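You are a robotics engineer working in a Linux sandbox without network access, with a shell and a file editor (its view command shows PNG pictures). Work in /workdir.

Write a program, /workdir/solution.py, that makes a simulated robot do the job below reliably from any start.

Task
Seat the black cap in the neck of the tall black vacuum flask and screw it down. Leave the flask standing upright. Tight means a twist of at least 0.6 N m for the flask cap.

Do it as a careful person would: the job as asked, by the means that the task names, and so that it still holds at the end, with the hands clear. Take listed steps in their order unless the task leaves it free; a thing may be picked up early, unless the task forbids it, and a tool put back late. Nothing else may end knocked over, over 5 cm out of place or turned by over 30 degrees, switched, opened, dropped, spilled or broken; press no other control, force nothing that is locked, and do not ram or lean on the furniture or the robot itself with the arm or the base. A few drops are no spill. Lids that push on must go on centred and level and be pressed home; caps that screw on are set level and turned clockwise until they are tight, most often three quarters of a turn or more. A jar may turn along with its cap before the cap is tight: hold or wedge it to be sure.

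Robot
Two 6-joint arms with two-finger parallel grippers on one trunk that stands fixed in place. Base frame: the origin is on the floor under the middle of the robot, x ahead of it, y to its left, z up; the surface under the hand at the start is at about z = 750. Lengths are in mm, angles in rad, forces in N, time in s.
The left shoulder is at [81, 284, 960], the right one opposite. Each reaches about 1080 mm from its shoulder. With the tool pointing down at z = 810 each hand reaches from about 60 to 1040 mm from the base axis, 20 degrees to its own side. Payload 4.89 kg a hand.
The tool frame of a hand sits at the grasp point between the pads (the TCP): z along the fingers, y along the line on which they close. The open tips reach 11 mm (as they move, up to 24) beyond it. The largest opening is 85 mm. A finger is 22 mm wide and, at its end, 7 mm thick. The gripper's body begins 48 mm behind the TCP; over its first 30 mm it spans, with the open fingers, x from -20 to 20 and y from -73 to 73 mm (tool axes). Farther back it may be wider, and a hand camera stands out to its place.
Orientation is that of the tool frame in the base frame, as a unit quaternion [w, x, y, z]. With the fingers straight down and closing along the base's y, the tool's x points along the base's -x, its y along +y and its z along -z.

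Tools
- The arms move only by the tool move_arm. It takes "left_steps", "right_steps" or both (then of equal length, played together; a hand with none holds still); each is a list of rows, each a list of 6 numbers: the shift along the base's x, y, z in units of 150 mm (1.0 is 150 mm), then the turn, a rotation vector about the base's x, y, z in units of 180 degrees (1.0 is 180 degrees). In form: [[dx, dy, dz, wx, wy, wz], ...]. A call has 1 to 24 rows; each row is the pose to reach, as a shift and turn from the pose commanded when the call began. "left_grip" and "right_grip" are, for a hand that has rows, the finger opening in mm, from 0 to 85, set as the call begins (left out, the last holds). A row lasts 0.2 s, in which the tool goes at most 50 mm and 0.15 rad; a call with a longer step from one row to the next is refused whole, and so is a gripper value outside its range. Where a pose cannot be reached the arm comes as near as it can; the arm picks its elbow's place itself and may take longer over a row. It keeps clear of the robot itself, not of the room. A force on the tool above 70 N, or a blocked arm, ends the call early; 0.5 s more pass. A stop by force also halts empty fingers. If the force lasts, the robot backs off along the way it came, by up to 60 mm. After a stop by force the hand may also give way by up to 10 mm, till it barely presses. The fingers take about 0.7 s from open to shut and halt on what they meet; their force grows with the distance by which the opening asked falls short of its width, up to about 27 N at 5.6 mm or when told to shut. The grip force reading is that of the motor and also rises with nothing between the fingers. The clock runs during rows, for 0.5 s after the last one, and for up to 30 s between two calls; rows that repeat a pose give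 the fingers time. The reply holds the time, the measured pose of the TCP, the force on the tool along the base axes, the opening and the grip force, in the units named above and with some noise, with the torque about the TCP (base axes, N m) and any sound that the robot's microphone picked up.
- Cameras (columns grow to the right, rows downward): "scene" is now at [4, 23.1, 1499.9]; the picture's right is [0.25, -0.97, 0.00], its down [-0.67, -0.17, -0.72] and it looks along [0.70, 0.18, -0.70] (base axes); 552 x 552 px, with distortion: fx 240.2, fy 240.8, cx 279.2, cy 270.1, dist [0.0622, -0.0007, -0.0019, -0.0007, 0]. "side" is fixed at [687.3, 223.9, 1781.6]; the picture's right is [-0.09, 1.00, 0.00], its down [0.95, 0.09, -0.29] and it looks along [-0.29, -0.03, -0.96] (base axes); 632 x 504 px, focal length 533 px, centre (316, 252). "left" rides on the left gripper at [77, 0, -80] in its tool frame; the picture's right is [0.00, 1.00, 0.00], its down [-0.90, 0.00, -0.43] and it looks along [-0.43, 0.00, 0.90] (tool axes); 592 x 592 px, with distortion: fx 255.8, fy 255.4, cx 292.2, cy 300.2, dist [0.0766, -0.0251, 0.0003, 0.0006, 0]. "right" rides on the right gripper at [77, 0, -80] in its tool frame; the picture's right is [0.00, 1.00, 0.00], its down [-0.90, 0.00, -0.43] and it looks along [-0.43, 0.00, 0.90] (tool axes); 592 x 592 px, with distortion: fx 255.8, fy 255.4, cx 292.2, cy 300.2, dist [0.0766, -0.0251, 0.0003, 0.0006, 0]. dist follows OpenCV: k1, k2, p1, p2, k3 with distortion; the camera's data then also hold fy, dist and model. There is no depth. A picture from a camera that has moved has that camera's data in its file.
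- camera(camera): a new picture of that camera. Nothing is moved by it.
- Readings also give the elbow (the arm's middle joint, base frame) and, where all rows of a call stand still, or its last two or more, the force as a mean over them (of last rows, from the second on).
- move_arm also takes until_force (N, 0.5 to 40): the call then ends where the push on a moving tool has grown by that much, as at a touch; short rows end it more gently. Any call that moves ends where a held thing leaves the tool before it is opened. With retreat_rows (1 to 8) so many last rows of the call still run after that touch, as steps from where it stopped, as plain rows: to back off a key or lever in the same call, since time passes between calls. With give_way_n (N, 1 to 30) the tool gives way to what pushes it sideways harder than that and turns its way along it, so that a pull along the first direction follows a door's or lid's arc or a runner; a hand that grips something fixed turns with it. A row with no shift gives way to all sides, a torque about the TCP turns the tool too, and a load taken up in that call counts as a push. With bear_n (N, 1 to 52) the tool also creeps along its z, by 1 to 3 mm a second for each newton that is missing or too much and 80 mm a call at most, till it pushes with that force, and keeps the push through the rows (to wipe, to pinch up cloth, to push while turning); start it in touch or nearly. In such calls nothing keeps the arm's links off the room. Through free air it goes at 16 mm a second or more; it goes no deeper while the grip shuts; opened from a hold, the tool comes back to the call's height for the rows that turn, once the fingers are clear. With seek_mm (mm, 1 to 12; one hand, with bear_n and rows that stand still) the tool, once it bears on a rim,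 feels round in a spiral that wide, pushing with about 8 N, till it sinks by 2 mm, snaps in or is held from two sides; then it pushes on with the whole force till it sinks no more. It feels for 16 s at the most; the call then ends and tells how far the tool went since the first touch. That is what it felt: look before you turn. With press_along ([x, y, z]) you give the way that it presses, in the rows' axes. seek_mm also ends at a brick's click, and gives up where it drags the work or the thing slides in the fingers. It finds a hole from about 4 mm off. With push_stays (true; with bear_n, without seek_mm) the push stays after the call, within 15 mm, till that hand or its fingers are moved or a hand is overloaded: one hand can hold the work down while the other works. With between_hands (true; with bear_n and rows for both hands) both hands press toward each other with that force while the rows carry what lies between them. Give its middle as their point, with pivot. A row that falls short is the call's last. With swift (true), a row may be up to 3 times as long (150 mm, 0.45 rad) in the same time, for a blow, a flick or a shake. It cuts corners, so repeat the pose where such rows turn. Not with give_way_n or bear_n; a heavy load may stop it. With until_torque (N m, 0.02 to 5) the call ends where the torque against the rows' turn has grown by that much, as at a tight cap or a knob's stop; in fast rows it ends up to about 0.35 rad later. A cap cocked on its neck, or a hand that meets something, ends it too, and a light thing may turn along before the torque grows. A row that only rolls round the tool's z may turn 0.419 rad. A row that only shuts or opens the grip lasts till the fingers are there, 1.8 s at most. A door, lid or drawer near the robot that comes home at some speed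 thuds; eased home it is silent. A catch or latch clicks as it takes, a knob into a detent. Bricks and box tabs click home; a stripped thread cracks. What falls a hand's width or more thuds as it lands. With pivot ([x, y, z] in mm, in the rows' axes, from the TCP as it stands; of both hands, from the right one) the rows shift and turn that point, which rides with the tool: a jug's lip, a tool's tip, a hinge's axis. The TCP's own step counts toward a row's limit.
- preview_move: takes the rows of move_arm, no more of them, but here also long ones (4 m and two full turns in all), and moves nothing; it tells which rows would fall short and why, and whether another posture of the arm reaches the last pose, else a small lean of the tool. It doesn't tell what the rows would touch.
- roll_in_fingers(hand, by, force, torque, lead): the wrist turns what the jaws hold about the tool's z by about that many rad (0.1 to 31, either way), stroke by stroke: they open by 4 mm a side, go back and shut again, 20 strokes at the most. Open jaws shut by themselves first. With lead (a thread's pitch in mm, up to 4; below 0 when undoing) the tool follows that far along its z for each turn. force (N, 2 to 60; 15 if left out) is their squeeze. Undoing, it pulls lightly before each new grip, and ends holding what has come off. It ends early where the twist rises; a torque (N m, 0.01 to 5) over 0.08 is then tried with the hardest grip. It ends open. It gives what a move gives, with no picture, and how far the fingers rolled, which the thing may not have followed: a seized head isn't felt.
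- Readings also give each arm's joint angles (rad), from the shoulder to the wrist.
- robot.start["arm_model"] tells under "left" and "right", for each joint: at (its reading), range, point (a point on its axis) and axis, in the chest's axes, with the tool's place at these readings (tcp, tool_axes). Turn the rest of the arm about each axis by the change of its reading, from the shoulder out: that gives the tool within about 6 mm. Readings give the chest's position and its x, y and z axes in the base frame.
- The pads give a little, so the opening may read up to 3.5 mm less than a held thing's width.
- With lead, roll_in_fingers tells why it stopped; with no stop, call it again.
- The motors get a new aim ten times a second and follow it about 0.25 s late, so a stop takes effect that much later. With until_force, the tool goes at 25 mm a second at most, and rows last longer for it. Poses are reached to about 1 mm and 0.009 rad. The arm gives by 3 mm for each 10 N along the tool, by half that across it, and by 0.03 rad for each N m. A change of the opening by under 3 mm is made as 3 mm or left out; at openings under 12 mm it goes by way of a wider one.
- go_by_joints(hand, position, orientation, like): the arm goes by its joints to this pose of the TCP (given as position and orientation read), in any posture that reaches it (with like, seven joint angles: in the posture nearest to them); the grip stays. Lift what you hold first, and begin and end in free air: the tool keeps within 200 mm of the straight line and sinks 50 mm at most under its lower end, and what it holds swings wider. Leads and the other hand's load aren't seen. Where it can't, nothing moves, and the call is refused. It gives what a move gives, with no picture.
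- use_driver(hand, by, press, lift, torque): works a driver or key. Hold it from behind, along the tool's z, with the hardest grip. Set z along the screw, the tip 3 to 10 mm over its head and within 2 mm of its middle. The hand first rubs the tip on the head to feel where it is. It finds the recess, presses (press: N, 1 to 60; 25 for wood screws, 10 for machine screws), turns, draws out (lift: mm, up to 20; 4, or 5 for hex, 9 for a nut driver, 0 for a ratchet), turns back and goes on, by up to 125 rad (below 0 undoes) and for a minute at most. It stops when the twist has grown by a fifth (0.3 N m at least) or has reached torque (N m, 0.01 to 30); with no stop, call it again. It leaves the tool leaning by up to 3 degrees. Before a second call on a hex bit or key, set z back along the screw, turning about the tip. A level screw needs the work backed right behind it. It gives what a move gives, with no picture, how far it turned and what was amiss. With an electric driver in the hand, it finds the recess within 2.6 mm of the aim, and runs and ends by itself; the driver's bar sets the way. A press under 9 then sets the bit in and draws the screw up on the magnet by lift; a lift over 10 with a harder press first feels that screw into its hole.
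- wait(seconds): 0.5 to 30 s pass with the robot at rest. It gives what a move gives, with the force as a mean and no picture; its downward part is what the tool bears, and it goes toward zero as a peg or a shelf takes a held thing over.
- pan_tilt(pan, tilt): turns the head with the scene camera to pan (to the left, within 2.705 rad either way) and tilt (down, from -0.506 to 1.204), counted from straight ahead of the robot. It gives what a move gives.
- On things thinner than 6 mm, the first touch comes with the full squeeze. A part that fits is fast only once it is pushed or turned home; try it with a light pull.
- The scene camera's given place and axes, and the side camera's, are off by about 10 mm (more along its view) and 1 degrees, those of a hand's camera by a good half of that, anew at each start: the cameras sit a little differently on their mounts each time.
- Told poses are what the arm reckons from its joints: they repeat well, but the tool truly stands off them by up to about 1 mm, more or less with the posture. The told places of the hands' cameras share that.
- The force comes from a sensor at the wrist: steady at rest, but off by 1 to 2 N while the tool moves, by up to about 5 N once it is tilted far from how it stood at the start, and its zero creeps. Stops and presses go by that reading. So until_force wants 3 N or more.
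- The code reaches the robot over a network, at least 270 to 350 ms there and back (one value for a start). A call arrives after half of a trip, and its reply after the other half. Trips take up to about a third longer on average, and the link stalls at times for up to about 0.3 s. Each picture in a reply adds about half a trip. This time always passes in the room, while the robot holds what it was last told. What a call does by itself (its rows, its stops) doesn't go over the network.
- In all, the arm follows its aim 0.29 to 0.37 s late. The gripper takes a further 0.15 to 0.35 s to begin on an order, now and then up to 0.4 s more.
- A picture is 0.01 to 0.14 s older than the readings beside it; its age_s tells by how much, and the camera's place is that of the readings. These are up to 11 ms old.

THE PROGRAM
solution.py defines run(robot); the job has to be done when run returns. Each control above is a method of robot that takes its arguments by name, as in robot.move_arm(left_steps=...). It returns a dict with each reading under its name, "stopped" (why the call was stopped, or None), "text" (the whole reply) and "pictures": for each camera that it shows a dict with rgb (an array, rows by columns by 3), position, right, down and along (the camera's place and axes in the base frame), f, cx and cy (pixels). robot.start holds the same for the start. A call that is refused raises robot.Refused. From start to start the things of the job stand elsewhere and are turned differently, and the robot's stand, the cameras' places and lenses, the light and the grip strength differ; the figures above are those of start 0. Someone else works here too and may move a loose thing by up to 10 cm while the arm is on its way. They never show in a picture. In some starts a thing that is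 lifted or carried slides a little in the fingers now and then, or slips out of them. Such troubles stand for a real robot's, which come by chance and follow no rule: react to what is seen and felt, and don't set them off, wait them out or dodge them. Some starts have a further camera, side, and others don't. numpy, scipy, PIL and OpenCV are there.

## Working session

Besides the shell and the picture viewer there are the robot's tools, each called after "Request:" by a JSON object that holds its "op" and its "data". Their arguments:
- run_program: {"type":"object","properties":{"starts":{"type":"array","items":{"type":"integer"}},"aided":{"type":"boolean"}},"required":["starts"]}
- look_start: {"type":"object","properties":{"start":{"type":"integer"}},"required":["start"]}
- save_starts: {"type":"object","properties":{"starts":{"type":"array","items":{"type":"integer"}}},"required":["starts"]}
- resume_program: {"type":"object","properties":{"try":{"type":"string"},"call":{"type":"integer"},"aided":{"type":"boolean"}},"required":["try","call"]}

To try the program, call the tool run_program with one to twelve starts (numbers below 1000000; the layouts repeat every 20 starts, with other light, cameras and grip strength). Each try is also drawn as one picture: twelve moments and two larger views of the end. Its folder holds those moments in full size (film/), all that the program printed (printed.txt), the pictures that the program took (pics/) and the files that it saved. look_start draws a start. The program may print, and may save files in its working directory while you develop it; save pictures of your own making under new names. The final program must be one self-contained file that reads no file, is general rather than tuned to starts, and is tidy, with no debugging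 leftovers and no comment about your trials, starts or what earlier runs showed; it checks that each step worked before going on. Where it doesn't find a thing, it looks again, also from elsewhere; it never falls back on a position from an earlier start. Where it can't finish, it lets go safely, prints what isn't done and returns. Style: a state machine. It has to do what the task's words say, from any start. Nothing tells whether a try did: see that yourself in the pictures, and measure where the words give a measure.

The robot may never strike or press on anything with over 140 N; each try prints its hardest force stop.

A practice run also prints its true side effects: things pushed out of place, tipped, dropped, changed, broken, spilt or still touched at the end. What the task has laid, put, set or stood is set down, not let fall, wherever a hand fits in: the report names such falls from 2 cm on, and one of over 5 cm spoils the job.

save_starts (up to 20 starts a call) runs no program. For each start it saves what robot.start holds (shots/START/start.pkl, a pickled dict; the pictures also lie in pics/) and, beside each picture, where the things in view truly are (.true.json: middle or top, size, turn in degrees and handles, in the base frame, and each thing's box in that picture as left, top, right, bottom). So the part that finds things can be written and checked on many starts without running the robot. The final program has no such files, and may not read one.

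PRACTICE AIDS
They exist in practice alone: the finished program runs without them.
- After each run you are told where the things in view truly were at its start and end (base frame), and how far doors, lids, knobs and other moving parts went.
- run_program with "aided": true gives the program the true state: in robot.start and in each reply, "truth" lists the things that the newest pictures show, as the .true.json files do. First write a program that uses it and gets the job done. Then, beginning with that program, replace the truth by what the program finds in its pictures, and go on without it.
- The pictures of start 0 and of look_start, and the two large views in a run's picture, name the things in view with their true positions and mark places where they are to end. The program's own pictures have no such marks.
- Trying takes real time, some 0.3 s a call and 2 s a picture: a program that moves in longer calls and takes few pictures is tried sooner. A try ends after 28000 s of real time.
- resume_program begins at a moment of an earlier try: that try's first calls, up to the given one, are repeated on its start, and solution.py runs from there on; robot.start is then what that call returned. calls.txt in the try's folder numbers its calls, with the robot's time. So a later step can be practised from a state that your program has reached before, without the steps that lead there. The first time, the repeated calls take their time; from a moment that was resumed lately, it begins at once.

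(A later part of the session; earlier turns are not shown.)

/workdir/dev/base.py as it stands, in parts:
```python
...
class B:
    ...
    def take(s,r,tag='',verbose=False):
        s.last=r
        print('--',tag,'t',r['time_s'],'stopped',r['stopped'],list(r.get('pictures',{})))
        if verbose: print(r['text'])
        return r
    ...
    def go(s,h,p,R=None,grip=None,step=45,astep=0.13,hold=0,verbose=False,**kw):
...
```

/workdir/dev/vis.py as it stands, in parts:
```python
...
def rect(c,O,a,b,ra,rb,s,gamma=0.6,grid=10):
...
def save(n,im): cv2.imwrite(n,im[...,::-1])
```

Request:
{"op": "resume_program", "data": {"try": "runs/004_start0", "call": 25, "aided": true}}

```text
start 0: the program ran to its end; ended at 88 s after 29 calls; force stops 0; side effects: flask/cap is still touched; picture: runs/009_start0/film.png
truly, at the start (base frame, mm): vacuum flask middle [692.0, 175.0, 897.0], turned 32.0 degrees; large notepad middle [450.0, 790.0, 1236.0], turned 174.0 degrees
truly, at the end (base frame, mm): vacuum flask middle [692.0, 175.0, 897.0], turned 32.0 degrees; flask cap middle [693.0, 174.0, 1071.0], turned 140.0 degrees
0, 0) -252.0
      truth OFFSET 1.5
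-- go left t 75.7 stopped None []
    left [693.7, 175.1, 1076.6] [-0.001, -0.421, 0.907, -0.001] F [0.0, -0.3, -1.1] T [0.02, -0.02, -0.02] w 62.0 gf 26.5 q [0.169, 0.424, 0.0, 1.218, 1.644, 1.569, 1.038]
-- go left t 78.1 stopped stopped in row 8 (left hand): the force on the tool changed by as much as was asked; the commanded pose now lies on the row's line, as far along as the tool got []
    left [693.9, 175.1, 1072.0] [0.0, -0.421, 0.907, 0.0] F [-0.3, -0.2, 0.7] T [0.06, -0.02, -0.01] w 62.0 gf 26.7 q [0.171, 0.426, 0.0, 1.227, 1.653, 1.571, 1.038]
      truth ([692.0, 175.0, 897.0], 32.0, 0) ([694.0, 174.0, 1067.0], 140.0, 0) -252.0
-- go left t 79.8 stopped None []
    left [693.9, 175.0, 1072.0] [0.0, -0.421, 0.907, 0.001] F [0.0, -0.5, 8.1] T [0.14, 0.13, 0.0] w 62.0 gf 26.9 q [0.171, 0.428, 0.0, 1.227, 1.653, 1.571, 1.04]
      truth ([692.0, 175.0, 897.0], 32.0, 0) ([694.0, 174.0, 1067.0], 140.0, 0) -252.0
-- go left t 81.1 stopped None []
    left [693.8, 175.0, 1076.1] [-0.001, -0.421, 0.907, -0.001] F [-0.3, -0.2, -0.6] T [0.03, -0.04, -0.02] w 62.0 gf 26.2 q [0.169, 0.426, 0.0, 1.22, 1.644, 1.569, 1.038]
      truth ([692.0, 175.0, 897.0], 32.0, 0) ([694.0, 174.0, 1071.0], 140.0, 0) -252.0
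      truth OFFSET 1
-- go left t 82.7 stopped None []
    left [693.0, 174.6, 1075.8] [-0.001, -0.421, 0.907, -0.001] F [0.0, -0.3, -0.9] T [0.05, 0.01, 0.0] w 62.0 gf 27.0 q [0.171, 0.424, 0.0, 1.223, 1.646, 1.569, 1.04]
-- go left t 85.1 stopped stopped in row 8 (left hand): the force on the tool changed by as much as was asked; the commanded pose now lies on the row's line, as far along as the tool got []
    left [692.9, 175.1, 1072.3] [0.0, -0.421, 0.907, 0.0] F [-0.2, 0.0, 0.5] T [0.05, -0.06, 0.0] w 62.0 gf 26.9 q [0.171, 0.424, 0.0, 1.23, 1.655, 1.571, 1.04]
      truth ([692.0, 175.0, 897.0], 32.0, 0) ([693.0, 174.0, 1067.0], 140.0, 0) -252.0
-- go left t 86.8 stopped None []
    left [692.9, 175.1, 1072.2] [-0.001, -0.421, 0.907, 0.002] F [0.2, -0.4, 8.3] T [0.17, 0.16, 0.0] w 62.0 gf 26.6 q [0.171, 0.426, 0.0, 1.227, 1.651, 1.573, 1.04]
      truth ([692.0, 175.0, 897.0], 32.0, 0) ([693.0, 174.0, 1067.0], 140.0, 0) -252.0
-- go left t 88.1 stopped None []
    left [693.0, 174.9, 1076.1] [-0.001, -0.421, 0.907, 0.0] F [-0.4, -0.1, -1.0] T [0.02, -0.05, -0.02] w 62.0 gf 26.6 q [0.171, 0.422, 0.0, 1.222, 1.646, 1.569, 1.04]
      truth ([692.0, 175.0, 897.0], 32.0, 0) ([693.0, 174.0, 1071.0], 140.0, 0) -252.0
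```

```bash
cd /workdir; grep -E '^    (left|right)|truth|stopped s' runs/009_start0/printed.txt | sed 's/ q \[.*//' | cut -c1-150
```

```text
      truth OFFSET 5
    left [697.2, 175.4, 1080.3] [-0.001, -0.421, 0.907, -0.001] F [-0.8, -0.6, -0.8] T [0.07, -0.12, -0.01] w 62.0 gf 27.0
-- go left t 43.2 stopped stopped in row 12 (left hand): the force on the tool changed by as much as was asked; the commanded pose now lies on the row
    left [697.2, 175.3, 1072.4] [-0.001, -0.421, 0.907, 0.0] F [-0.2, -0.1, 0.4] T [-0.01, -0.03, 0.0] w 62.0 gf 26.7
      truth ([692.0, 175.0, 897.0], 32.0, 0) ([697.0, 174.0, 1067.0], 140.0, 0) -252.0
    left [697.2, 175.2, 1072.3] [0.0, -0.421, 0.907, 0.0] F [-0.6, 0.0, 8.3] T [0.05, 0.06, 0.0] w 62.0 gf 27.1
      truth ([692.0, 175.0, 897.0], 32.0, 0) ([697.0, 174.0, 1067.0], 140.0, 0) -252.0
    left [697.2, 175.2, 1076.1] [-0.001, -0.421, 0.907, -0.001] F [-0.5, 0.0, -0.7] T [0.02, -0.07, 0.01] w 62.0 gf 26.5
      truth ([692.0, 175.0, 897.0], 32.0, 0) ([697.0, 174.0, 1071.0], 140.0, 0) -252.0
      truth OFFSET 4
    left [696.4, 175.2, 1075.9] [-0.001, -0.421, 0.907, -0.001] F [-0.4, -0.1, -0.6] T [0.03, -0.05, 0.0] w 62.0 gf 26.3
-- go left t 50.2 stopped stopped in row 8 (left hand): the force on the tool changed by as much as was asked; the commanded pose now lies on the row'
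    left [696.1, 174.9, 1072.3] [0.0, -0.421, 0.907, 0.0] F [-0.2, 0.0, 0.2] T [0.02, -0.01, -0.01] w 62.0 gf 26.5
      truth ([692.0, 175.0, 897.0], 32.0, 0) ([696.0, 174.0, 1067.0], 140.0, 0) -252.0
    left [696.1, 174.9, 1072.2] [0.0, -0.421, 0.907, 0.0] F [-0.3, 0.1, 8.1] T [0.06, 0.11, -0.01] w 62.0 gf 26.5
      truth ([692.0, 175.0, 897.0], 32.0, 0) ([696.0, 174.0, 1067.0], 140.0, 0) -252.0
    left [696.2, 174.9, 1076.4] [-0.001, -0.421, 0.907, -0.001] F [-0.4, -0.4, -1.0] T [0.06, -0.06, -0.02] w 62.0 gf 26.3
      truth ([692.0, 175.0, 897.0], 32.0, 0) ([696.0, 174.0, 1071.0], 140.0, 0) -252.0
      truth OFFSET 3
    left [695.0, 175.7, 1076.2] [-0.001, -0.421, 0.907, -0.001] F [-0.2, -0.4, -0.9] T [0.06, -0.05, -0.02] w 62.0 gf 26.8
-- go left t 57.1 stopped stopped in row 8 (left hand): the force on the tool changed by as much as was asked; the commanded pose now lies on the row'
    left [695.4, 175.8, 1072.0] [0.0, -0.421, 0.907, 0.0] F [-0.2, 0.0, 0.6] T [0.03, -0.02, -0.01] w 62.0 gf 27.0
      truth ([692.0, 175.0, 897.0], 32.0, 0) ([695.0, 175.0, 1067.0], 140.0, 0) -252.0
    left [695.3, 175.7, 1072.0] [0.0, -0.421, 0.907, 0.0] F [-0.4, 0.0, 8.2] T [0.08, 0.07, -0.01] w 62.0 gf 26.6
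      truth ([692.0, 175.0, 897.0], 32.0, 0) ([695.0, 175.0, 1067.0], 140.0, 0) -252.0
    left [694.8, 175.5, 1076.0] [-0.001, -0.421, 0.907, -0.001] F [-0.3, -0.1, -0.8] T [0.0, -0.07, -0.04] w 62.0 gf 26.7
      truth ([692.0, 175.0, 897.0], 32.0, 0) ([695.0, 175.0, 1071.0], 140.0, 0) -252.0
      truth OFFSET 2.5
    left [694.3, 174.5, 1076.2] [-0.001, -0.421, 0.907, -0.001] F [-0.1, -0.2, -0.9] T [0.02, 0.0, -0.01] w 62.0 gf 26.8
-- go left t 64.2 stopped stopped in row 8 (left hand): the force on the tool changed by as much as was asked; the commanded pose now lies on the row'
    left [694.3, 174.4, 1072.3] [0.0, -0.421, 0.907, 0.0] F [-0.3, 0.0, 0.5] T [0.01, -0.06, -0.01] w 62.0 gf 27.0
      truth ([692.0, 175.0, 897.0], 32.0, 0) ([695.0, 174.0, 1067.0], 140.0, 0) -252.0
    left [694.3, 174.4, 1072.3] [0.0, -0.421, 0.907, 0.001] F [-0.2, -0.2, 8.5] T [0.12, 0.1, 0.0] w 62.0 gf 26.7
      truth ([692.0, 175.0, 897.0], 32.0, 0) ([695.0, 174.0, 1067.0], 140.0, 0) -252.0
    left [694.3, 174.1, 1076.3] [-0.001, -0.421, 0.907, -0.001] F [-0.2, -0.2, -0.8] T [0.03, -0.05, -0.03] w 62.0 gf 26.6
      truth ([692.0, 175.0, 897.0], 32.0, 0) ([694.0, 173.0, 1071.0], 140.0, 0) -252.0
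      truth OFFSET 2
    left [694.1, 175.2, 1076.1] [-0.001, -0.421, 0.907, -0.001] F [-0.4, 0.0, -0.7] T [-0.01, -0.08, -0.01] w 62.0 gf 26.0
-- go left t 71.1 stopped stopped in row 7 (left hand): the force on the tool changed by as much as was asked; the commanded pose now lies on the row'
    left [693.7, 175.1, 1072.1] [0.0, -0.421, 0.907, 0.0] F [-0.1, -0.2, 0.7] T [0.05, -0.02, 0.01] w 62.0 gf 26.2
      truth ([692.0, 175.0, 897.0], 32.0, 0) ([694.0, 174.0, 1067.0], 140.0, 0) -252.0
    left [693.7, 175.0, 1072.1] [-0.001, -0.421, 0.907, 0.0] F [-0.1, -0.1, 6.4] T [0.08, 0.1, 0.01] w 62.0 gf 27.0
      truth ([692.0, 175.0, 897.0], 32.0, 0) ([694.0, 174.0, 1067.0], 140.0, 0) -252.0
    left [693.6, 175.1, 1076.6] [-0.001, -0.421, 0.907, -0.001] F [-0.2, 0.1, -0.8] T [-0.03, -0.03, -0.02] w 62.0 gf 26.7
      truth ([692.0, 175.0, 897.0], 32.0, 0) ([694.0, 174.0, 1072.0], 140.0, 0) -252.0
      truth OFFSET 1.5
    left [693.7, 175.1, 1076.6] [-0.001, -0.421, 0.907, -0.001] F [0.0, -0.3, -1.1] T [0.02, -0.02, -0.02] w 62.0 gf 26.5
-- go left t 78.1 stopped stopped in row 8 (left hand): the force on the tool changed by as much as was asked; the commanded pose now lies on the row'
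    left [693.9, 175.1, 1072.0] [0.0, -0.421, 0.907, 0.0] F [-0.3, -0.2, 0.7] T [0.06, -0.02, -0.01] w 62.0 gf 26.7
      truth ([692.0, 175.0, 897.0], 32.0, 0) ([694.0, 174.0, 1067.0], 140.0, 0) -252.0
    left [693.9, 175.0, 1072.0] [0.0, -0.421, 0.907, 0.001] F [0.0, -0.5, 8.1] T [0.14, 0.13, 0.0] w 62.0 gf 26.9
      truth ([692.0, 175.0, 897.0], 32.0, 0) ([694.0, 174.0, 1067.0], 140.0, 0) -252.0
    left [693.8, 175.0, 1076.1] [-0.001, -0.421, 0.907, -0.001] F [-0.3, -0.2, -0.6] T [0.03, -0.04, -0.02] w 62.0 gf 26.2
      truth ([692.0, 175.0, 897.0], 32.0, 0) ([694.0, 174.0, 1071.0], 140.0, 0) -252.0
      truth OFFSET 1
    left [693.0, 174.6, 1075.8] [-0.001, -0.421, 0.907, -0.001] F [0.0, -0.3, -0.9] T [0.05, 0.01, 0.0] w 62.0 gf 27.0
-- go left t 85.1 stopped stopped in row 8 (left hand): the force on the tool changed by as much as was asked; the commanded pose now lies on the row'
    left [692.9, 175.1, 1072.3] [0.0, -0.421, 0.907, 0.0] F [-0.2, 0.0, 0.5] T [0.05, -0.06, 0.0] w 62.0 gf 26.9
      truth ([692.0, 175.0, 897.0], 32.0, 0) ([693.0, 174.0, 1067.0], 140.0, 0) -252.0
    left [692.9, 175.1, 1072.2] [-0.001, -0.421, 0.907, 0.002] F [0.2, -0.4, 8.3] T [0.17, 0.16, 0.0] w 62.0 gf 26.6
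      truth ([692.0, 175.0, 897.0], 32.0, 0) ([693.0, 174.0, 1067.0], 140.0, 0) -252.0
    left [693.0, 174.9, 1076.1] [-0.001, -0.421, 0.907, 0.0] F [-0.4, -0.1, -1.0] T [0.02, -0.05, -0.02] w 62.0 gf 26.6
      truth ([692.0, 175.0, 897.0], 32.0, 0) ([693.0, 174.0, 1071.0], 140.0, 0) -252.0
```

```bash
cd /workdir; cat dev/base.py > solution.py; cat >> solution.py <<'EOF'
def tr(r):
    T={t['name']:t for t in r.get('truth',[])}
    f,c=T.get('vacuum flask'),T.get('flask cap')
    print('      truth',f and (f['centre'],f['yaw'],f['tilt']),c and (c['centre'],c['yaw'],c['tilt']),f and c and (c['yaw']-f['yaw'])%360-360)
    return f
def run(robot):
    robot.start.update(robot.wait(seconds=0.5))
    b=B(robot)
    F=np.array([692,175.3,0.])
    for off,a in ((1.5,0),(1.5,90),(1.5,180),(1.5,270),(2.5,45),(2.5,135),(2.5,225),(2.5,315),(4,90),(6,200),(9,300)):
        p=F+[off*np.cos(np.radians(a)),off*np.sin(np.radians(a)),0]
        b.go('left',p+[0,0,1078],hold=2)
        b.go('left',p+[0,0,1074],hold=4);r0=b.last
        b.go('left',p+[0,0,1068],step=1.5,hold=4);r1=b.last
        dT=np.subtract(r1['left_wrist_torque'],r0['left_wrist_torque']);dF=np.subtract(r1['left_contact_force'],r0['left_contact_force'])
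        r=np.array([-dT[1],dT[0]])/dF[2]*1000
        print('      truth OFFSET',off,a,'pos',np.array(r1['left_position'])-F,'dF',dF,'dT',dT,'r',r,'dir',np.degrees(np.arctan2(-r[1],-r[0]))%360)
        b.go('left',p+[0,0,1078])
    p=F+[2,2,0]
    b.go('left',p+[0,0,1074],hold=2)
    b.go('left',p+[0,0,1074],hold=2,bear_n=8,seek_mm=5,verbose=True);tr(b.last)
EOF
```

```text
(no output)
```

Request:
{"op": "resume_program", "data": {"try": "runs/004_start0", "call": 25, "aided": true}}

```text
start 0: the program ran to its end; ended at 136 s after 47 calls; force stops 0; side effects: flask/cap is still touched; picture: runs/010_start0/film.png
truly, at the start (base frame, mm): vacuum flask middle [692.0, 175.0, 897.0], turned 32.0 degrees; large notepad middle [450.0, 790.0, 1236.0], turned 174.0 degrees
truly, at the end (base frame, mm): vacuum flask middle [689.0, 176.0, 898.0], turned 32.0 degrees; flask cap middle [690.0, 178.0, 1068.0], turned 140.0 degrees
7, 0.0] F [-0.3, -0.2, -0.8] T [0.02, -0.06, -0.03] w 62.0 gf 26.4 q [0.175, 0.408, 0.0, 1.239, 1.649, 1.571, 1.044]
-- go left t 111.4 stopped None []
    left [696.9, 167.9, 1077.8] [0.0, -0.421, 0.907, 0.0] F [-0.3, 0.3, -0.7] T [-0.05, -0.06, -0.01] w 62.0 gf 26.6 q [0.18, 0.438, 0.0, 1.197, 1.635, 1.571, 1.049]
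-- go left t 113.3 stopped None []
    left [696.9, 168.2, 1073.8] [0.0, -0.421, 0.907, 0.0] F [-0.1, 0.0, -0.4] T [-0.01, -0.02, 0.0] w 62.0 gf 26.8 q [0.18, 0.438, 0.0, 1.206, 1.646, 1.571, 1.049]
-- go left t 115.8 stopped None []
    left [696.9, 168.0, 1072.2] [-0.001, -0.421, 0.907, 0.0] F [-0.5, 0.1, 8.1] T [0.0, 0.11, 0.0] w 62.0 gf 26.5 q [0.18, 0.44, 0.0, 1.208, 1.648, 1.571, 1.049]
      truth OFFSET 9 300 pos [   4.9   -7.3 1072.2] dF [-0.4  0.1  8.5] dT [0.01 0.13 0.  ] r [-15.29   1.18] dir 355.6012946450045
-- go left t 117.0 stopped None []
    left [695.9, 167.8, 1078.0] [0.0, -0.421, 0.907, 0.0] F [0.0, -0.2, -1.3] T [0.01, 0.0, -0.01] w 62.0 gf 26.5 q [0.18, 0.436, 0.0, 1.199, 1.635, 1.571, 1.049]
-- go left t 118.5 stopped None []
    left [694.4, 177.4, 1074.3] [0.0, -0.421, 0.907, 0.0] F [-0.2, 0.0, -0.6] T [0.01, -0.05, -0.02] w 62.0 gf 26.2 q [0.166, 0.424, 0.0, 1.225, 1.651, 1.571, 1.035]
-- go left t 136.0 stopped None []
time_s: 136.0
left_position: [689.5, 178.7, 1072.2]
left_orientation: [0.0, -0.421, 0.907, -0.002]
left_contact_force: [1.3, -1.0, 6.9]
left_mean force: [-0.41, -0.07, 7.33]
left_wrist_torque: [-0.09, 0.04, 0.01]
left_grip_width: 62.0
left_grip_force: 26.6
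left_joint angles: [0.164, 0.41, 0.0, 1.25, 1.663, 1.567, 1.033]
left_elbow: [226.1, 384.9, 1350.0]
right_position: [614.6, 82.8, 1122.2]
right_orientation: [0.641, -0.3, 0.64, 0.299]
right_contact_force: [-0.8, -1.7, -1.6]
right_mean force: [-0.5, -1.76, -1.79]
right_wrist_torque: [0.33, -0.18, 0.15]
right_grip_width: 85.2
right_grip_force: 0.1
right_joint angles: [0.405, 0.579, 0.0, 1.84, 3.988, 1.101, -0.002]
right_elbow: [271.1, -322.1, 1315.9]
left joints allow a turn about the tool's z of: [4.014, -1.92]
the left tool went since the first touch: [-4.6, 1.3, 0.2]
chest position: [-0.0, 0.0, 959.9]
chest axes: [[1.0, 0.0, 0.0001], [0.0, 1.0, 0.0], [-0.0001, 0.0, 1.0]]
head pan, tilt: [0.251, 0.77]
    left [689.5, 178.7, 1072.2] [0.0, -0.421, 0.907, -0.002] F [1.3, -1.0, 6.9] T [-0.09, 0.04, 0.01] w 62.0 gf 26.6 q [0.164, 0.41, 0.0, 1.25, 1.663, 1.567, 1.033]
      truth ([689.0, 176.0, 898.0], 32.0, 1) ([690.0, 178.0, 1068.0], 140.0, 1) -252.0
```

```bash
cd /workdir; grep -E 'truth' runs/010_start0/printed.txt | cut -c1-190; tail -30 runs/010_start0/printed.txt
```

```text
      truth OFFSET 1.5 0 pos [   1.9    0.1 1072.2] dF [-0.4 -0.1  8.6] dT [0.13 0.12 0.01] r [-13.95  15.12] dir 312.70938995736145
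      truth OFFSET 1.5 90 pos [  -0.2    1.7 1068. ] dF [ 0.1 -0.3 -0.5] dT [0.03 0.01 0.01] r [ 20. -60.] dir 108.43494882292202
      truth OFFSET 1.5 180 pos [  -1.7   -0.1 1071.8] dF [-0.5 -0.4  8.4] dT [ 0.15 -0.13 -0.01] r [15.48 17.86] dir 229.08561677997488
      truth OFFSET 1.5 270 pos [   0.1   -1.  1072.2] dF [ 0.1 -0.2  9. ] dT [0.19 0.18 0.  ] r [-20.    21.11] dir 313.45184230102205
      truth OFFSET 2.5 45 pos [   2.1    2.6 1072. ] dF [-0.3  0.1  8.5] dT [0.01 0.17 0.01] r [-20.     1.18] dir 356.6335393365702
      truth OFFSET 2.5 135 pos [  -1.8    1.5 1072.1] dF [-0.5  0.3  9. ] dT [-0.15 -0.08 -0.01] r [  8.89 -16.67] dir 118.07248693585296
      truth OFFSET 2.5 225 pos [  -1.7   -1.4 1072. ] dF [ 0.  -0.1  8.8] dT [0.11 0.01 0.  ] r [-1.14 12.5 ] dir 275.1944289077348
      truth OFFSET 2.5 315 pos [   1.6   -1.7 1072.1] dF [0.2 0.6 9. ] dT [-0.05  0.25  0.01] r [-27.78  -5.56] dir 11.309932474020215
      truth OFFSET 4 90 pos [   0.     4.4 1072.1] dF [0.1 0.4 8.2] dT [-0.14  0.14  0.  ] r [-17.07 -17.07] dir 45.0
      truth OFFSET 6 200 pos [  -5.8   -2.2 1072.1] dF [-1.1 -0.2  8.5] dT [ 0.09 -0.11 -0.01] r [12.94 10.59] dir 219.28940686250033
      truth OFFSET 9 300 pos [   4.9   -7.3 1072.2] dF [-0.4  0.1  8.5] dT [0.01 0.13 0.  ] r [-15.29   1.18] dir 355.6012946450045
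      truth ([689.0, 176.0, 898.0], 32.0, 1) ([690.0, 178.0, 1068.0], 140.0, 1) -252.0
    left [695.9, 167.8, 1078.0] [0.0, -0.421, 0.907, 0.0] F [0.0, -0.2, -1.3] T [0.01, 0.0, -0.01] w 62.0 gf 26.5 q [0.18, 0.436, 0.0, 1.199, 1.635, 1.571, 1.049]
-- go left t 118.5 stopped None []
    left [694.4, 177.4, 1074.3] [0.0, -0.421, 0.907, 0.0] F [-0.2, 0.0, -0.6] T [0.01, -0.05, -0.02] w 62.0 gf 26.2 q [0.166, 0.424, 0.0, 1.225, 1.651, 1.571, 1.035]
-- go left t 136.0 stopped None []
time_s: 136.0
left_position: [689.5, 178.7, 1072.2]
left_orientation: [0.0, -0.421, 0.907, -0.002]
left_contact_force: [1.3, -1.0, 6.9]
left_mean force: [-0.41, -0.07, 7.33]
left_wrist_torque: [-0.09, 0.04, 0.01]
left_grip_width: 62.0
left_grip_force: 26.6
left_joint angles: [0.164, 0.41, 0.0, 1.25, 1.663, 1.567, 1.033]
left_elbow: [226.1, 384.9, 1350.0]
right_position: [614.6, 82.8, 1122.2]
right_orientation: [0.641, -0.3, 0.64, 0.299]
right_contact_force: [-0.8, -1.7, -1.6]
right_mean force: [-0.5, -1.76, -1.79]
right_wrist_torque: [0.33, -0.18, 0.15]
right_grip_width: 85.2
right_grip_force: 0.1
right_joint angles: [0.405, 0.579, 0.0, 1.84, 3.988, 1.101, -0.002]
right_elbow: [271.1, -322.1, 1315.9]
left joints allow a turn about the tool's z of: [4.014, -1.92]
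the left tool went since the first touch: [-4.6, 1.3, 0.2]
chest position: [-0.0, 0.0, 959.9]
chest axes: [[1.0, 0.0, 0.0001], [0.0, 1.0, 0.0], [-0.0001, 0.0, 1.0]]
head pan, tilt: [0.251, 0.77]
    left [689.5, 178.7, 1072.2] [0.0, -0.421, 0.907, -0.002] F [1.3, -1.0, 6.9] T [-0.09, 0.04, 0.01] w 62.0 gf 26.6 q [0.164, 0.41, 0.0, 1.25, 1.663, 1.567, 1.033]
      truth ([689.0, 176.0, 898.0], 32.0, 1) ([690.0, 178.0, 1068.0], 140.0, 1) -252.0
```

```bash
cd /workdir; python3 - <<'EOF'
import sys; sys.path.insert(0,'dev')
from vis import *
ims=[]
for s in range(20):
    d=pickle.load(open(f'shots/{s}/start.pkl','rb'))
    c=d['pictures']['left']
    im=rect(c,[0,0,750],np.array([0,-1.,0]),np.array([1.,0,0]),(-700,300),(150,1150),0.4,grid=100,gamma=0.7)
    cv2.putText(im,str(s),(360,390),0,0.6,(255,0,0),2)
    ims.append(im)
save('/tmp/a.png',np.vstack([np.hstack(ims[i*5:i*5+5]) for i in range(4)]))
EOF
```

```text
(no output)
```

View /tmp/a.png

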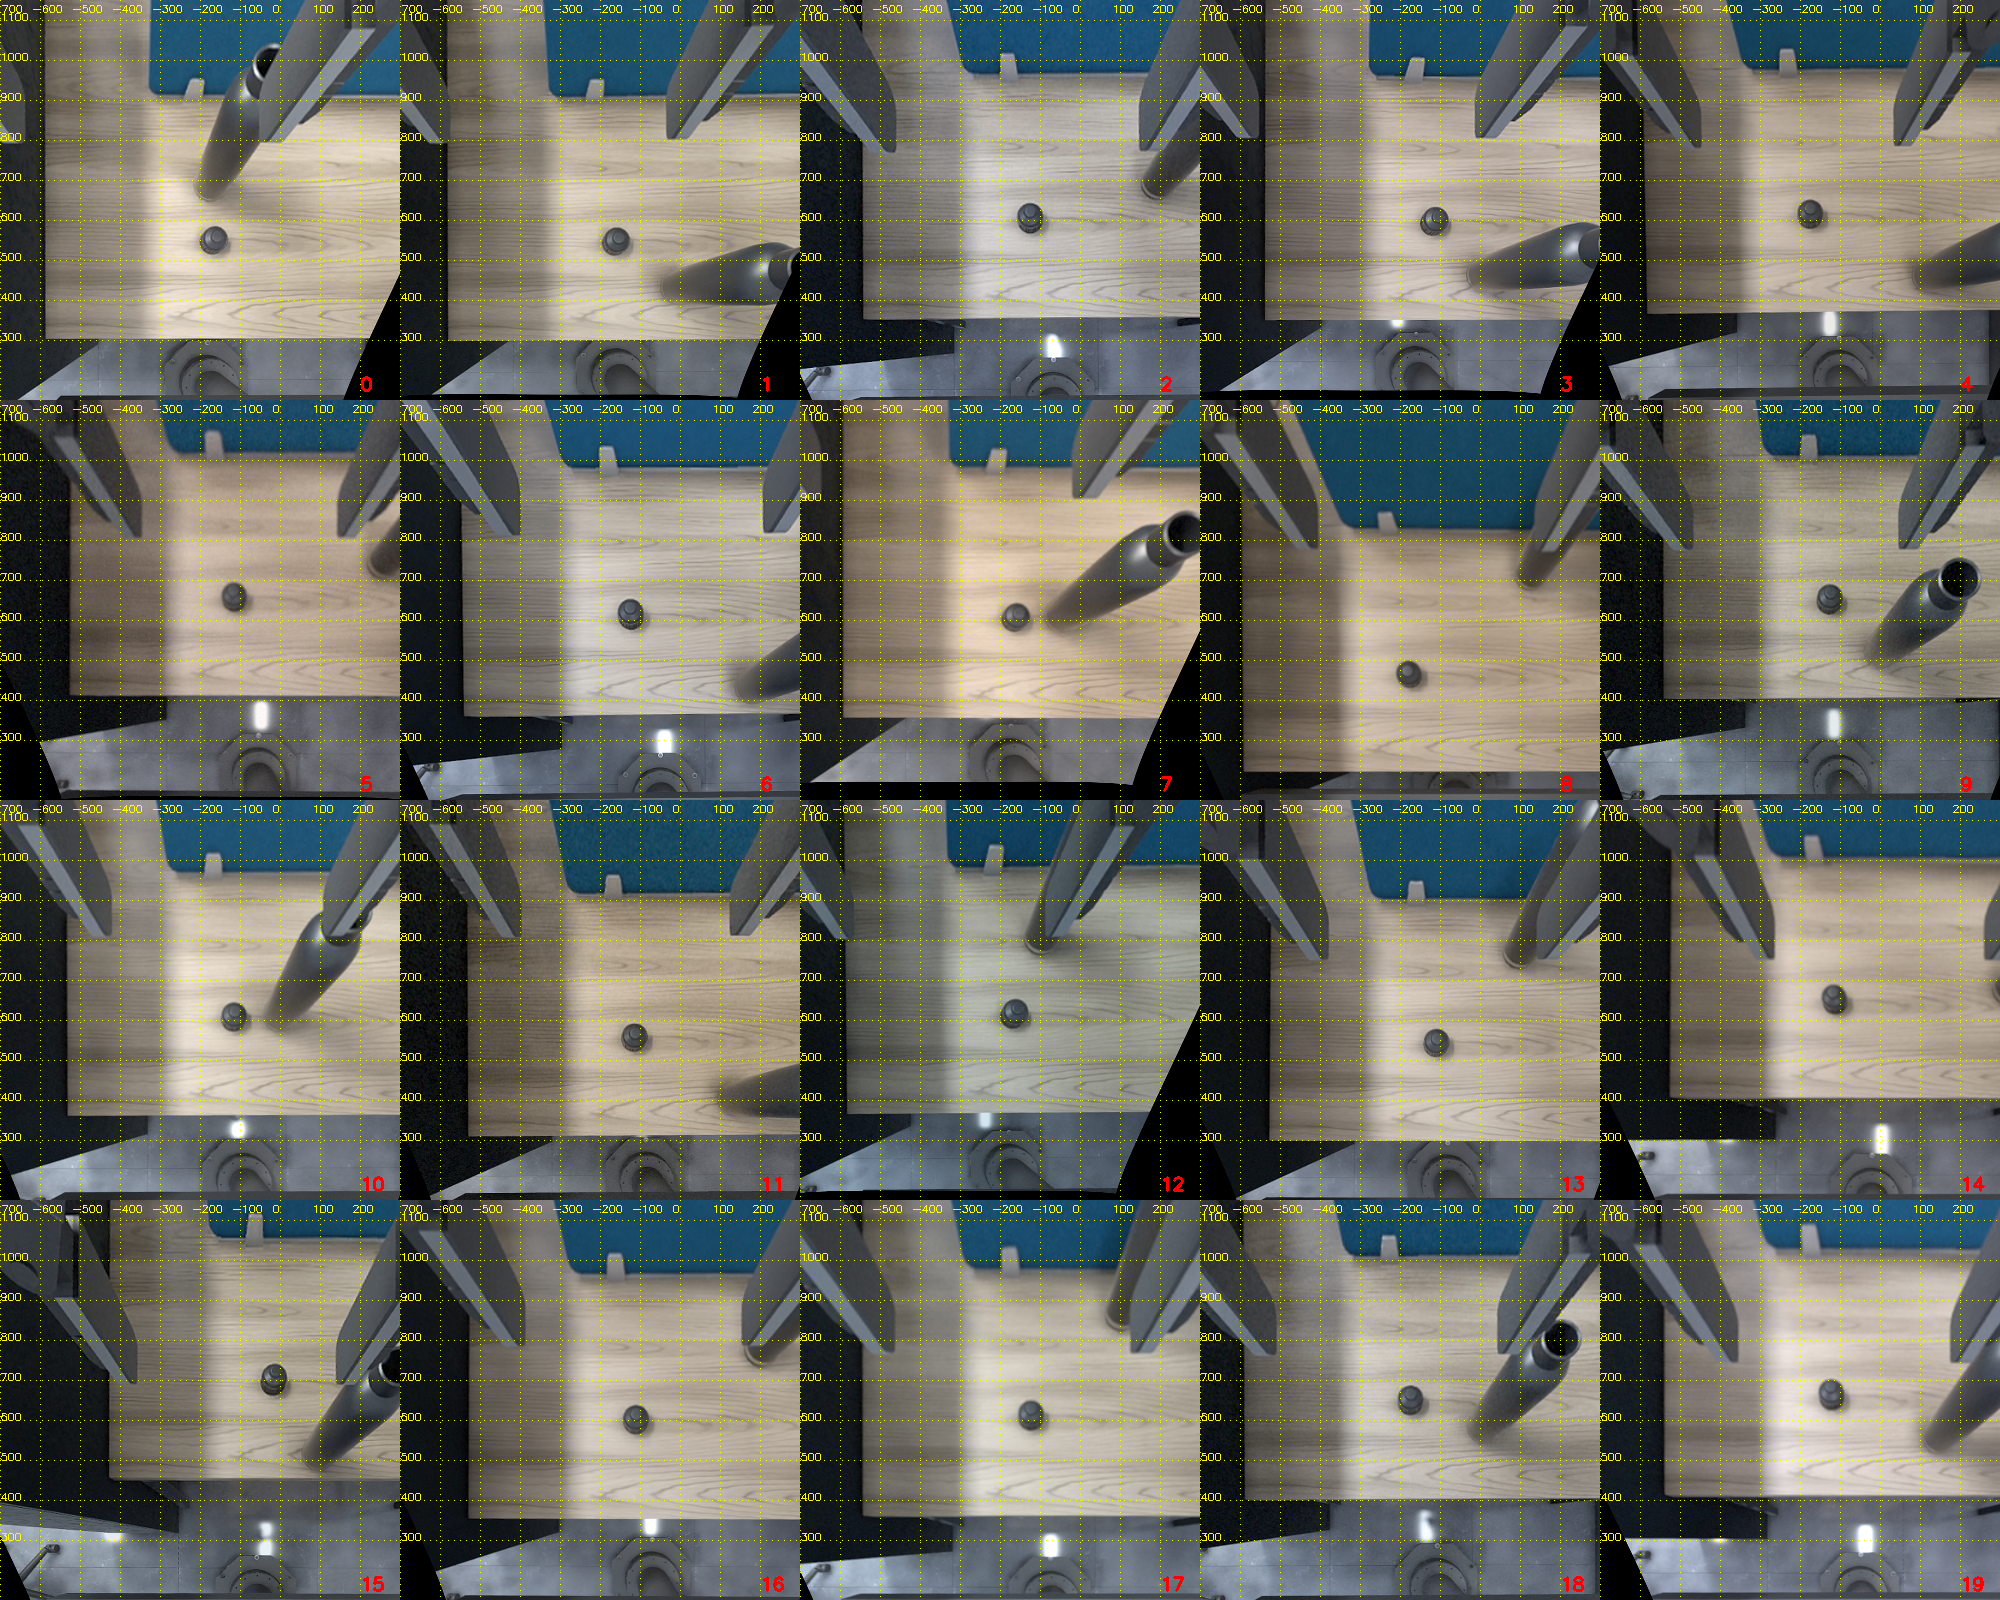

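```bash
mkdir -p /workdir/src; cd /workdir; cat > src/00_head.py <<'EOF'
"""Screw the black cap onto the vacuum flask.

One hand fetches the cap, lowers it over the neck and turns it; the other hand
holds the flask down by its shoulder meanwhile. Lengths are in mm, angles in
rad, forces in N and twists in N m; places are in the base frame.
"""
from collections import namedtuple

import cv2
import numpy as np
from numpy.linalg import norm
from scipy.optimize import least_squares
from scipy.spatial.distance import cdist
from scipy.spatial.transform import Rotation

DESK_Z = 750.0
UP = np.array([0.0, 0.0, 1.0])

# The two parts as outlines of revolution: (radius, height above their foot).
FLASK_OUTLINE = np.array([(44, 0), (44, 229), (40.7, 251), (31, 265), (26, 269), (26, 295)], float)
CAP_OUTLINE = np.array([(31, 0), (31, 27), (25, 36), (11.5, 46)], float)
FLASK_HEIGHT = 295.0
MOUTH_RADIUS = 21.5
CAP_WIDTH = 62.0
RIM_Z = DESK_Z + FLASK_HEIGHT
SEAT_DEPTH = 17.5       # the cap sinks this far over the neck before the thread bears
THREAD_LEAD = 4.0

GRIP_HEIGHT = 26.0      # TCP above the held cap's lower edge
HOLD_ENTRY_Z = RIM_Z - 29.0     # the holding pads pass beside the flask's shoulder here
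TRAVEL_Z = RIM_Z + 90.0
OPEN = 85.0

Pose = namedtuple("Pose", "p R")


class Trouble(Exception):
    """A step did not work; the text tells what was seen or felt."""


# ---------------------------------------------------------------- geometry

def turn(rotvec):
    return Rotation.from_rotvec(rotvec).as_matrix()


def rotvec_between(R0, R1):
    return Rotation.from_matrix(R1 @ R0.T).as_rotvec()


def tool_axes(yaw, lean=0.0):
    """Fingers down, then tipped by lean toward the heading yaw, closing level."""
    return turn(yaw * UP) @ turn([0, -lean, 0]) @ np.diag([-1.0, 1.0, -1.0])


def at_height(place, z):
    return np.array([place[0], place[1], z], float)


def shifted(pose, by):
    return Pose(pose.p + by, pose.R)


def line(start, goal, step, angle_step=0.13):
    """The poses of a straight move, the start left out."""
    shift, spin = goal.p - start.p, rotvec_between(start.R, goal.R)
    count = max(1, int(np.ceil(max(norm(shift) / step, norm(spin) / angle_step))))
    return [Pose(start.p + shift * k, turn(spin * k) @ start.R)
            for k in np.arange(1, count + 1) / count]


def capsule(a, b, radius, count):
    """A row of balls (x, y, z, radius) from a to b."""
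    k = np.linspace(0, 1, count)[:, None]
    return np.column_stack([a + k * (b - a), np.full(count, float(radius))])


def gap(balls, others):
    return (cdist(balls[:, :3], others[:, :3]) - balls[:, 3:] - others[:, 3]).min()


def flask_balls(place):
    return np.vstack([capsule(at_height(place, DESK_Z), at_height(place, RIM_Z - 55), 45, 12),
                      capsule(at_height(place, RIM_Z - 20), at_height(place, RIM_Z - 5), 30, 2)])


EOF
cat > src/10_arm.py <<'EOF'
class ArmModel:
    """Closed-form kinematics and a ball model of one arm, sized from arm_model."""

    def __init__(self, name, model, chest):
        points, axes = np.array(model["point"]) + chest, np.array(model["axis"])
        across = axes[1]
        self.side = 1 if name == "left" else -1
        self.base = points[0]
        self.upper = norm(np.cross(points[3] - points[0], across))
        self.fore = norm(np.cross(points[4] - points[3], across))
        self.offset = abs((points[5] - points[0]) @ across)
        self.wrist = abs((points[6] - points[5]) @ axes[5])
        self.tool = abs((np.array(model["tcp"]) + chest - points[5]) @ axes[6])
        self.low, self.high = np.delete(np.array(model["range"]), 2, axis=0).T
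        self.low = np.maximum(self.low + 0.08, [-9, -9, 0.3, -9, 0.4, -2.85])
        self.high = np.minimum(self.high - 0.08, [9, 9, 9, 9, np.pi - 0.4, 2.85])

    def joints(self, pose, strict=True):
        """Joint angles for a pose; None if it is out of comfortable reach."""
        x, z = pose.R[:, 0], pose.R[:, 2]
        d = pose.p - self.tool * z - self.base
        reach = max(np.hypot(d[0], d[1]), self.offset)
        heading = np.arctan2(d[1], d[0]) + self.side * np.arcsin(self.offset / reach)
        out = np.array([np.cos(heading), np.sin(heading), 0.0])
        bend = np.arccos(np.clip(self.side * (z[0] * out[1] - z[1] * out[0]), -1, 1))
        pitch = np.arctan2(-z @ out, -z[2])
        w = np.cos(pitch) * out - np.sin(pitch) * UP
        r, h = d @ out - self.wrist * np.cos(pitch), d[2] + self.wrist * np.sin(pitch)
        cosine = (r * r + h * h - self.upper ** 2 - self.fore ** 2) / (2 * self.upper * self.fore)
        elbow = np.arccos(np.clip(cosine, -1, 1))
        lift = np.arctan2(r, h) - np.arctan2(self.fore * np.sin(elbow),
                                             self.upper + self.fore * np.cos(elbow))
        roll = -self.side * np.arctan2(w @ pose.R[:, 1], -w @ x)
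        q = np.array([-self.side * heading, lift, elbow, lift + elbow - pitch, bend, roll])
        return None if strict and (np.any(q < self.low) or np.any(q > self.high)) else q

    def frames(self, q):
        """The inward direction, the elbow, the first wrist joint, the wrist's middle, the pose."""
        heading, pitch = -self.side * q[0], q[1] + q[2] - q[3]
        out = np.array([np.cos(heading), np.sin(heading), 0.0])
        inward = self.side * np.array([out[1], -out[0], 0.0])
        elbow = self.base + self.upper * (np.sin(q[1]) * out + np.cos(q[1]) * UP)
        knuckle = elbow + self.fore * (np.sin(q[1] + q[2]) * out + np.cos(q[1] + q[2]) * UP)
        w = np.cos(pitch) * out - np.sin(pitch) * UP
        middle = knuckle + self.offset * inward + self.wrist * w
        z = np.cos(q[4]) * inward - np.sin(q[4]) * (np.cos(pitch) * UP + np.sin(pitch) * out)
        x = -np.cos(q[5]) * w + self.side * np.sin(q[5]) * np.cross(z, w)
        R = np.column_stack([x, np.cross(z, x), z])
        return inward, elbow, knuckle, middle, Pose(middle + self.tool * z, R)

    def pose(self, q):
        return self.frames(q)[-1]

    def parts(self, q):
        """Balls round the long links, round the wrist and round the hand with its camera."""
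        inward, elbow, knuckle, middle, (p, R) = self.frames(q)
        x, y, z = R.T
        inner = self.offset * inward
        links = [capsule(self.base - 150 * UP, self.base, 62, 3),
                 capsule(self.base + inner, elbow + inner, 58, 8),
                 capsule(elbow + inner, elbow, 60, 3),
                 capsule(elbow + 7 * inward, knuckle + 7 * inward, 40, 12)]
        wrist = [capsule(knuckle - 13 * inward, knuckle + inner, 42, 6),
                 capsule(knuckle + inner, middle, 42, 4),
                 capsule(middle - 20 * z, middle + 40 * z, 42, 3)]
        hand = [capsule(middle + 70 * z, p - 110 * z, 41, 4),
                capsule(p - 72 * z - 50 * y, p - 72 * z + 50 * y, 24, 5),
                capsule(p - 40 * z + 55 * y, p + 2 * z + 46 * y, 13, 3),
                capsule(p - 40 * z - 55 * y, p + 2 * z - 46 * y, 13, 3),
                capsule(p + 45 * x - 115 * z, p + 82 * x - 92 * z, 30, 2)]
        return np.vstack(links), np.vstack(wrist), np.vstack(hand)

    def balls(self, q):
        return np.vstack(self.parts(q))


class Room:
    """What an arm has to keep clear of: some balls, the desk, and whatever may
    stand behind or beside the stretch of desk on which the two parts were seen."""

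    def __init__(self, places, *obstacles):
        places = np.array([place[:2] for place in places])
        self.far = places[:, 0].max() + 130
        self.left = max(places[:, 1].max() + 230, 420)
        self.right = min(places[:, 1].min() - 230, -600)
        self.obstacles = np.vstack(obstacles)

    def clearance(self, model, q):
        links, wrist, hand = model.parts(q)
        balls = np.vstack([links[3:], wrist, hand])
        x, y, z, r = balls.T
        behind = np.maximum(self.far - x, z - (DESK_Z + 330)) - r
        beside = np.maximum.reduce([np.minimum(self.left - y, y - self.right),
                                    z - (DESK_Z + 490), 250 - x]) - r
        above = np.where(r > 15, z - r - DESK_Z, np.inf)
        itself = min(gap(hand, links), gap(wrist, links[:11])) + 15
        return min(behind.min(), beside.min(), above.min(), itself, gap(balls, self.obstacles))

    def least_clearance(self, model, poses):
        """The least clearance over some poses; -inf if one is out of reach."""
        joints = [model.joints(pose) for pose in poses]
        if any(q is None for q in joints):
            return -np.inf
        return min(self.clearance(model, q) for q in joints)


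EOF
cat > /tmp/t.py <<'EOF'
import pickle,time
exec(open('src/00_head.py').read()+open('src/10_arm.py').read())
np.set_printoptions(precision=3,suppress=True,linewidth=200)
d=pickle.load(open('shots/0/start.pkl','rb'))
M={h:ArmModel(h,d['arm_model'][h],np.array(d['chest position'])) for h in('left','right')}
def q2R(q): return Rotation.from_quat([q[1],q[2],q[3],q[0]]).as_matrix()
for h,p,o,q in [('right',[646.6,121.2,1030.6],[0.64,-0.299,0.64,0.301],[0.447,0.827,1.688,4.086,1.141,0.003]),('left',[691.9,174.6,1051.4],[-0.001,0.972,0.236,0.001],[0.171,0.428,1.279,1.707,1.573,-2.492]),('right',d['right_position'],d['right_orientation'],d['right_joint angles'])]:
    P=Pose(np.array(p),q2R(o));m=M[h];j=m.joints(P);print(j,q,m.pose(j).p-P.p,rotvec_between(m.pose(j).R,P.R))
print(vars(m))
rng=np.random.default_rng(0)
for h,m in M.items():
    e=0
    for i in range(500):
        q=rng.uniform([-1,-.3,.5,1,.5,-2.8],[1,.9,1.8,3.5,2.6,2.8]);j=m.joints(m.pose(q),False)
        e+=np.abs(j-q).max()>1e-6
    print(h,e)
r=Room([[600,0]],flask_balls([600,0]));t=time.time()
for i in range(200): r.clearance(m,q)
print((time.time()-t)/200)
EOF
python3 /tmp/t.py
```

```text
[0.446 0.827 1.687 4.087 1.141 0.003] [0.447, 0.827, 1.688, 4.086, 1.141, 0.003] [-0. -0.  0.] [-0.  0. -0.]
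[ 0.172  0.427  1.281  1.709  1.573 -2.493] [0.171, 0.428, 1.279, 1.707, 1.573, -2.492] [-0. -0. -0.] [ 0. -0.  0.]
[ 0.594 -0.004  1.393  1.389  1.571  0.594] [0.593, -0.003, 0.0, 1.393, 1.389, 1.571, 0.593] [0. 0. 0.] [-0. -0.  0.]
{'side': -1, 'base': array([  60.1, -420. ,  959.9]), 'upper': np.float64(425.0037033500669), 'fore': np.float64(391.98758565545745), 'offset': np.float64(133.98183999999998), 'wrist': np.float64(100.06496), 'tool': np.float64(242.0527), 'low': array([-2.887, -1.578,  0.3  , -1.072,  0.4  , -2.85 ]), 'high': array([2.887, 1.875, 2.782, 4.685, 2.742, 2.85 ])}
left 4
right 2
0.0006631922721862793
```

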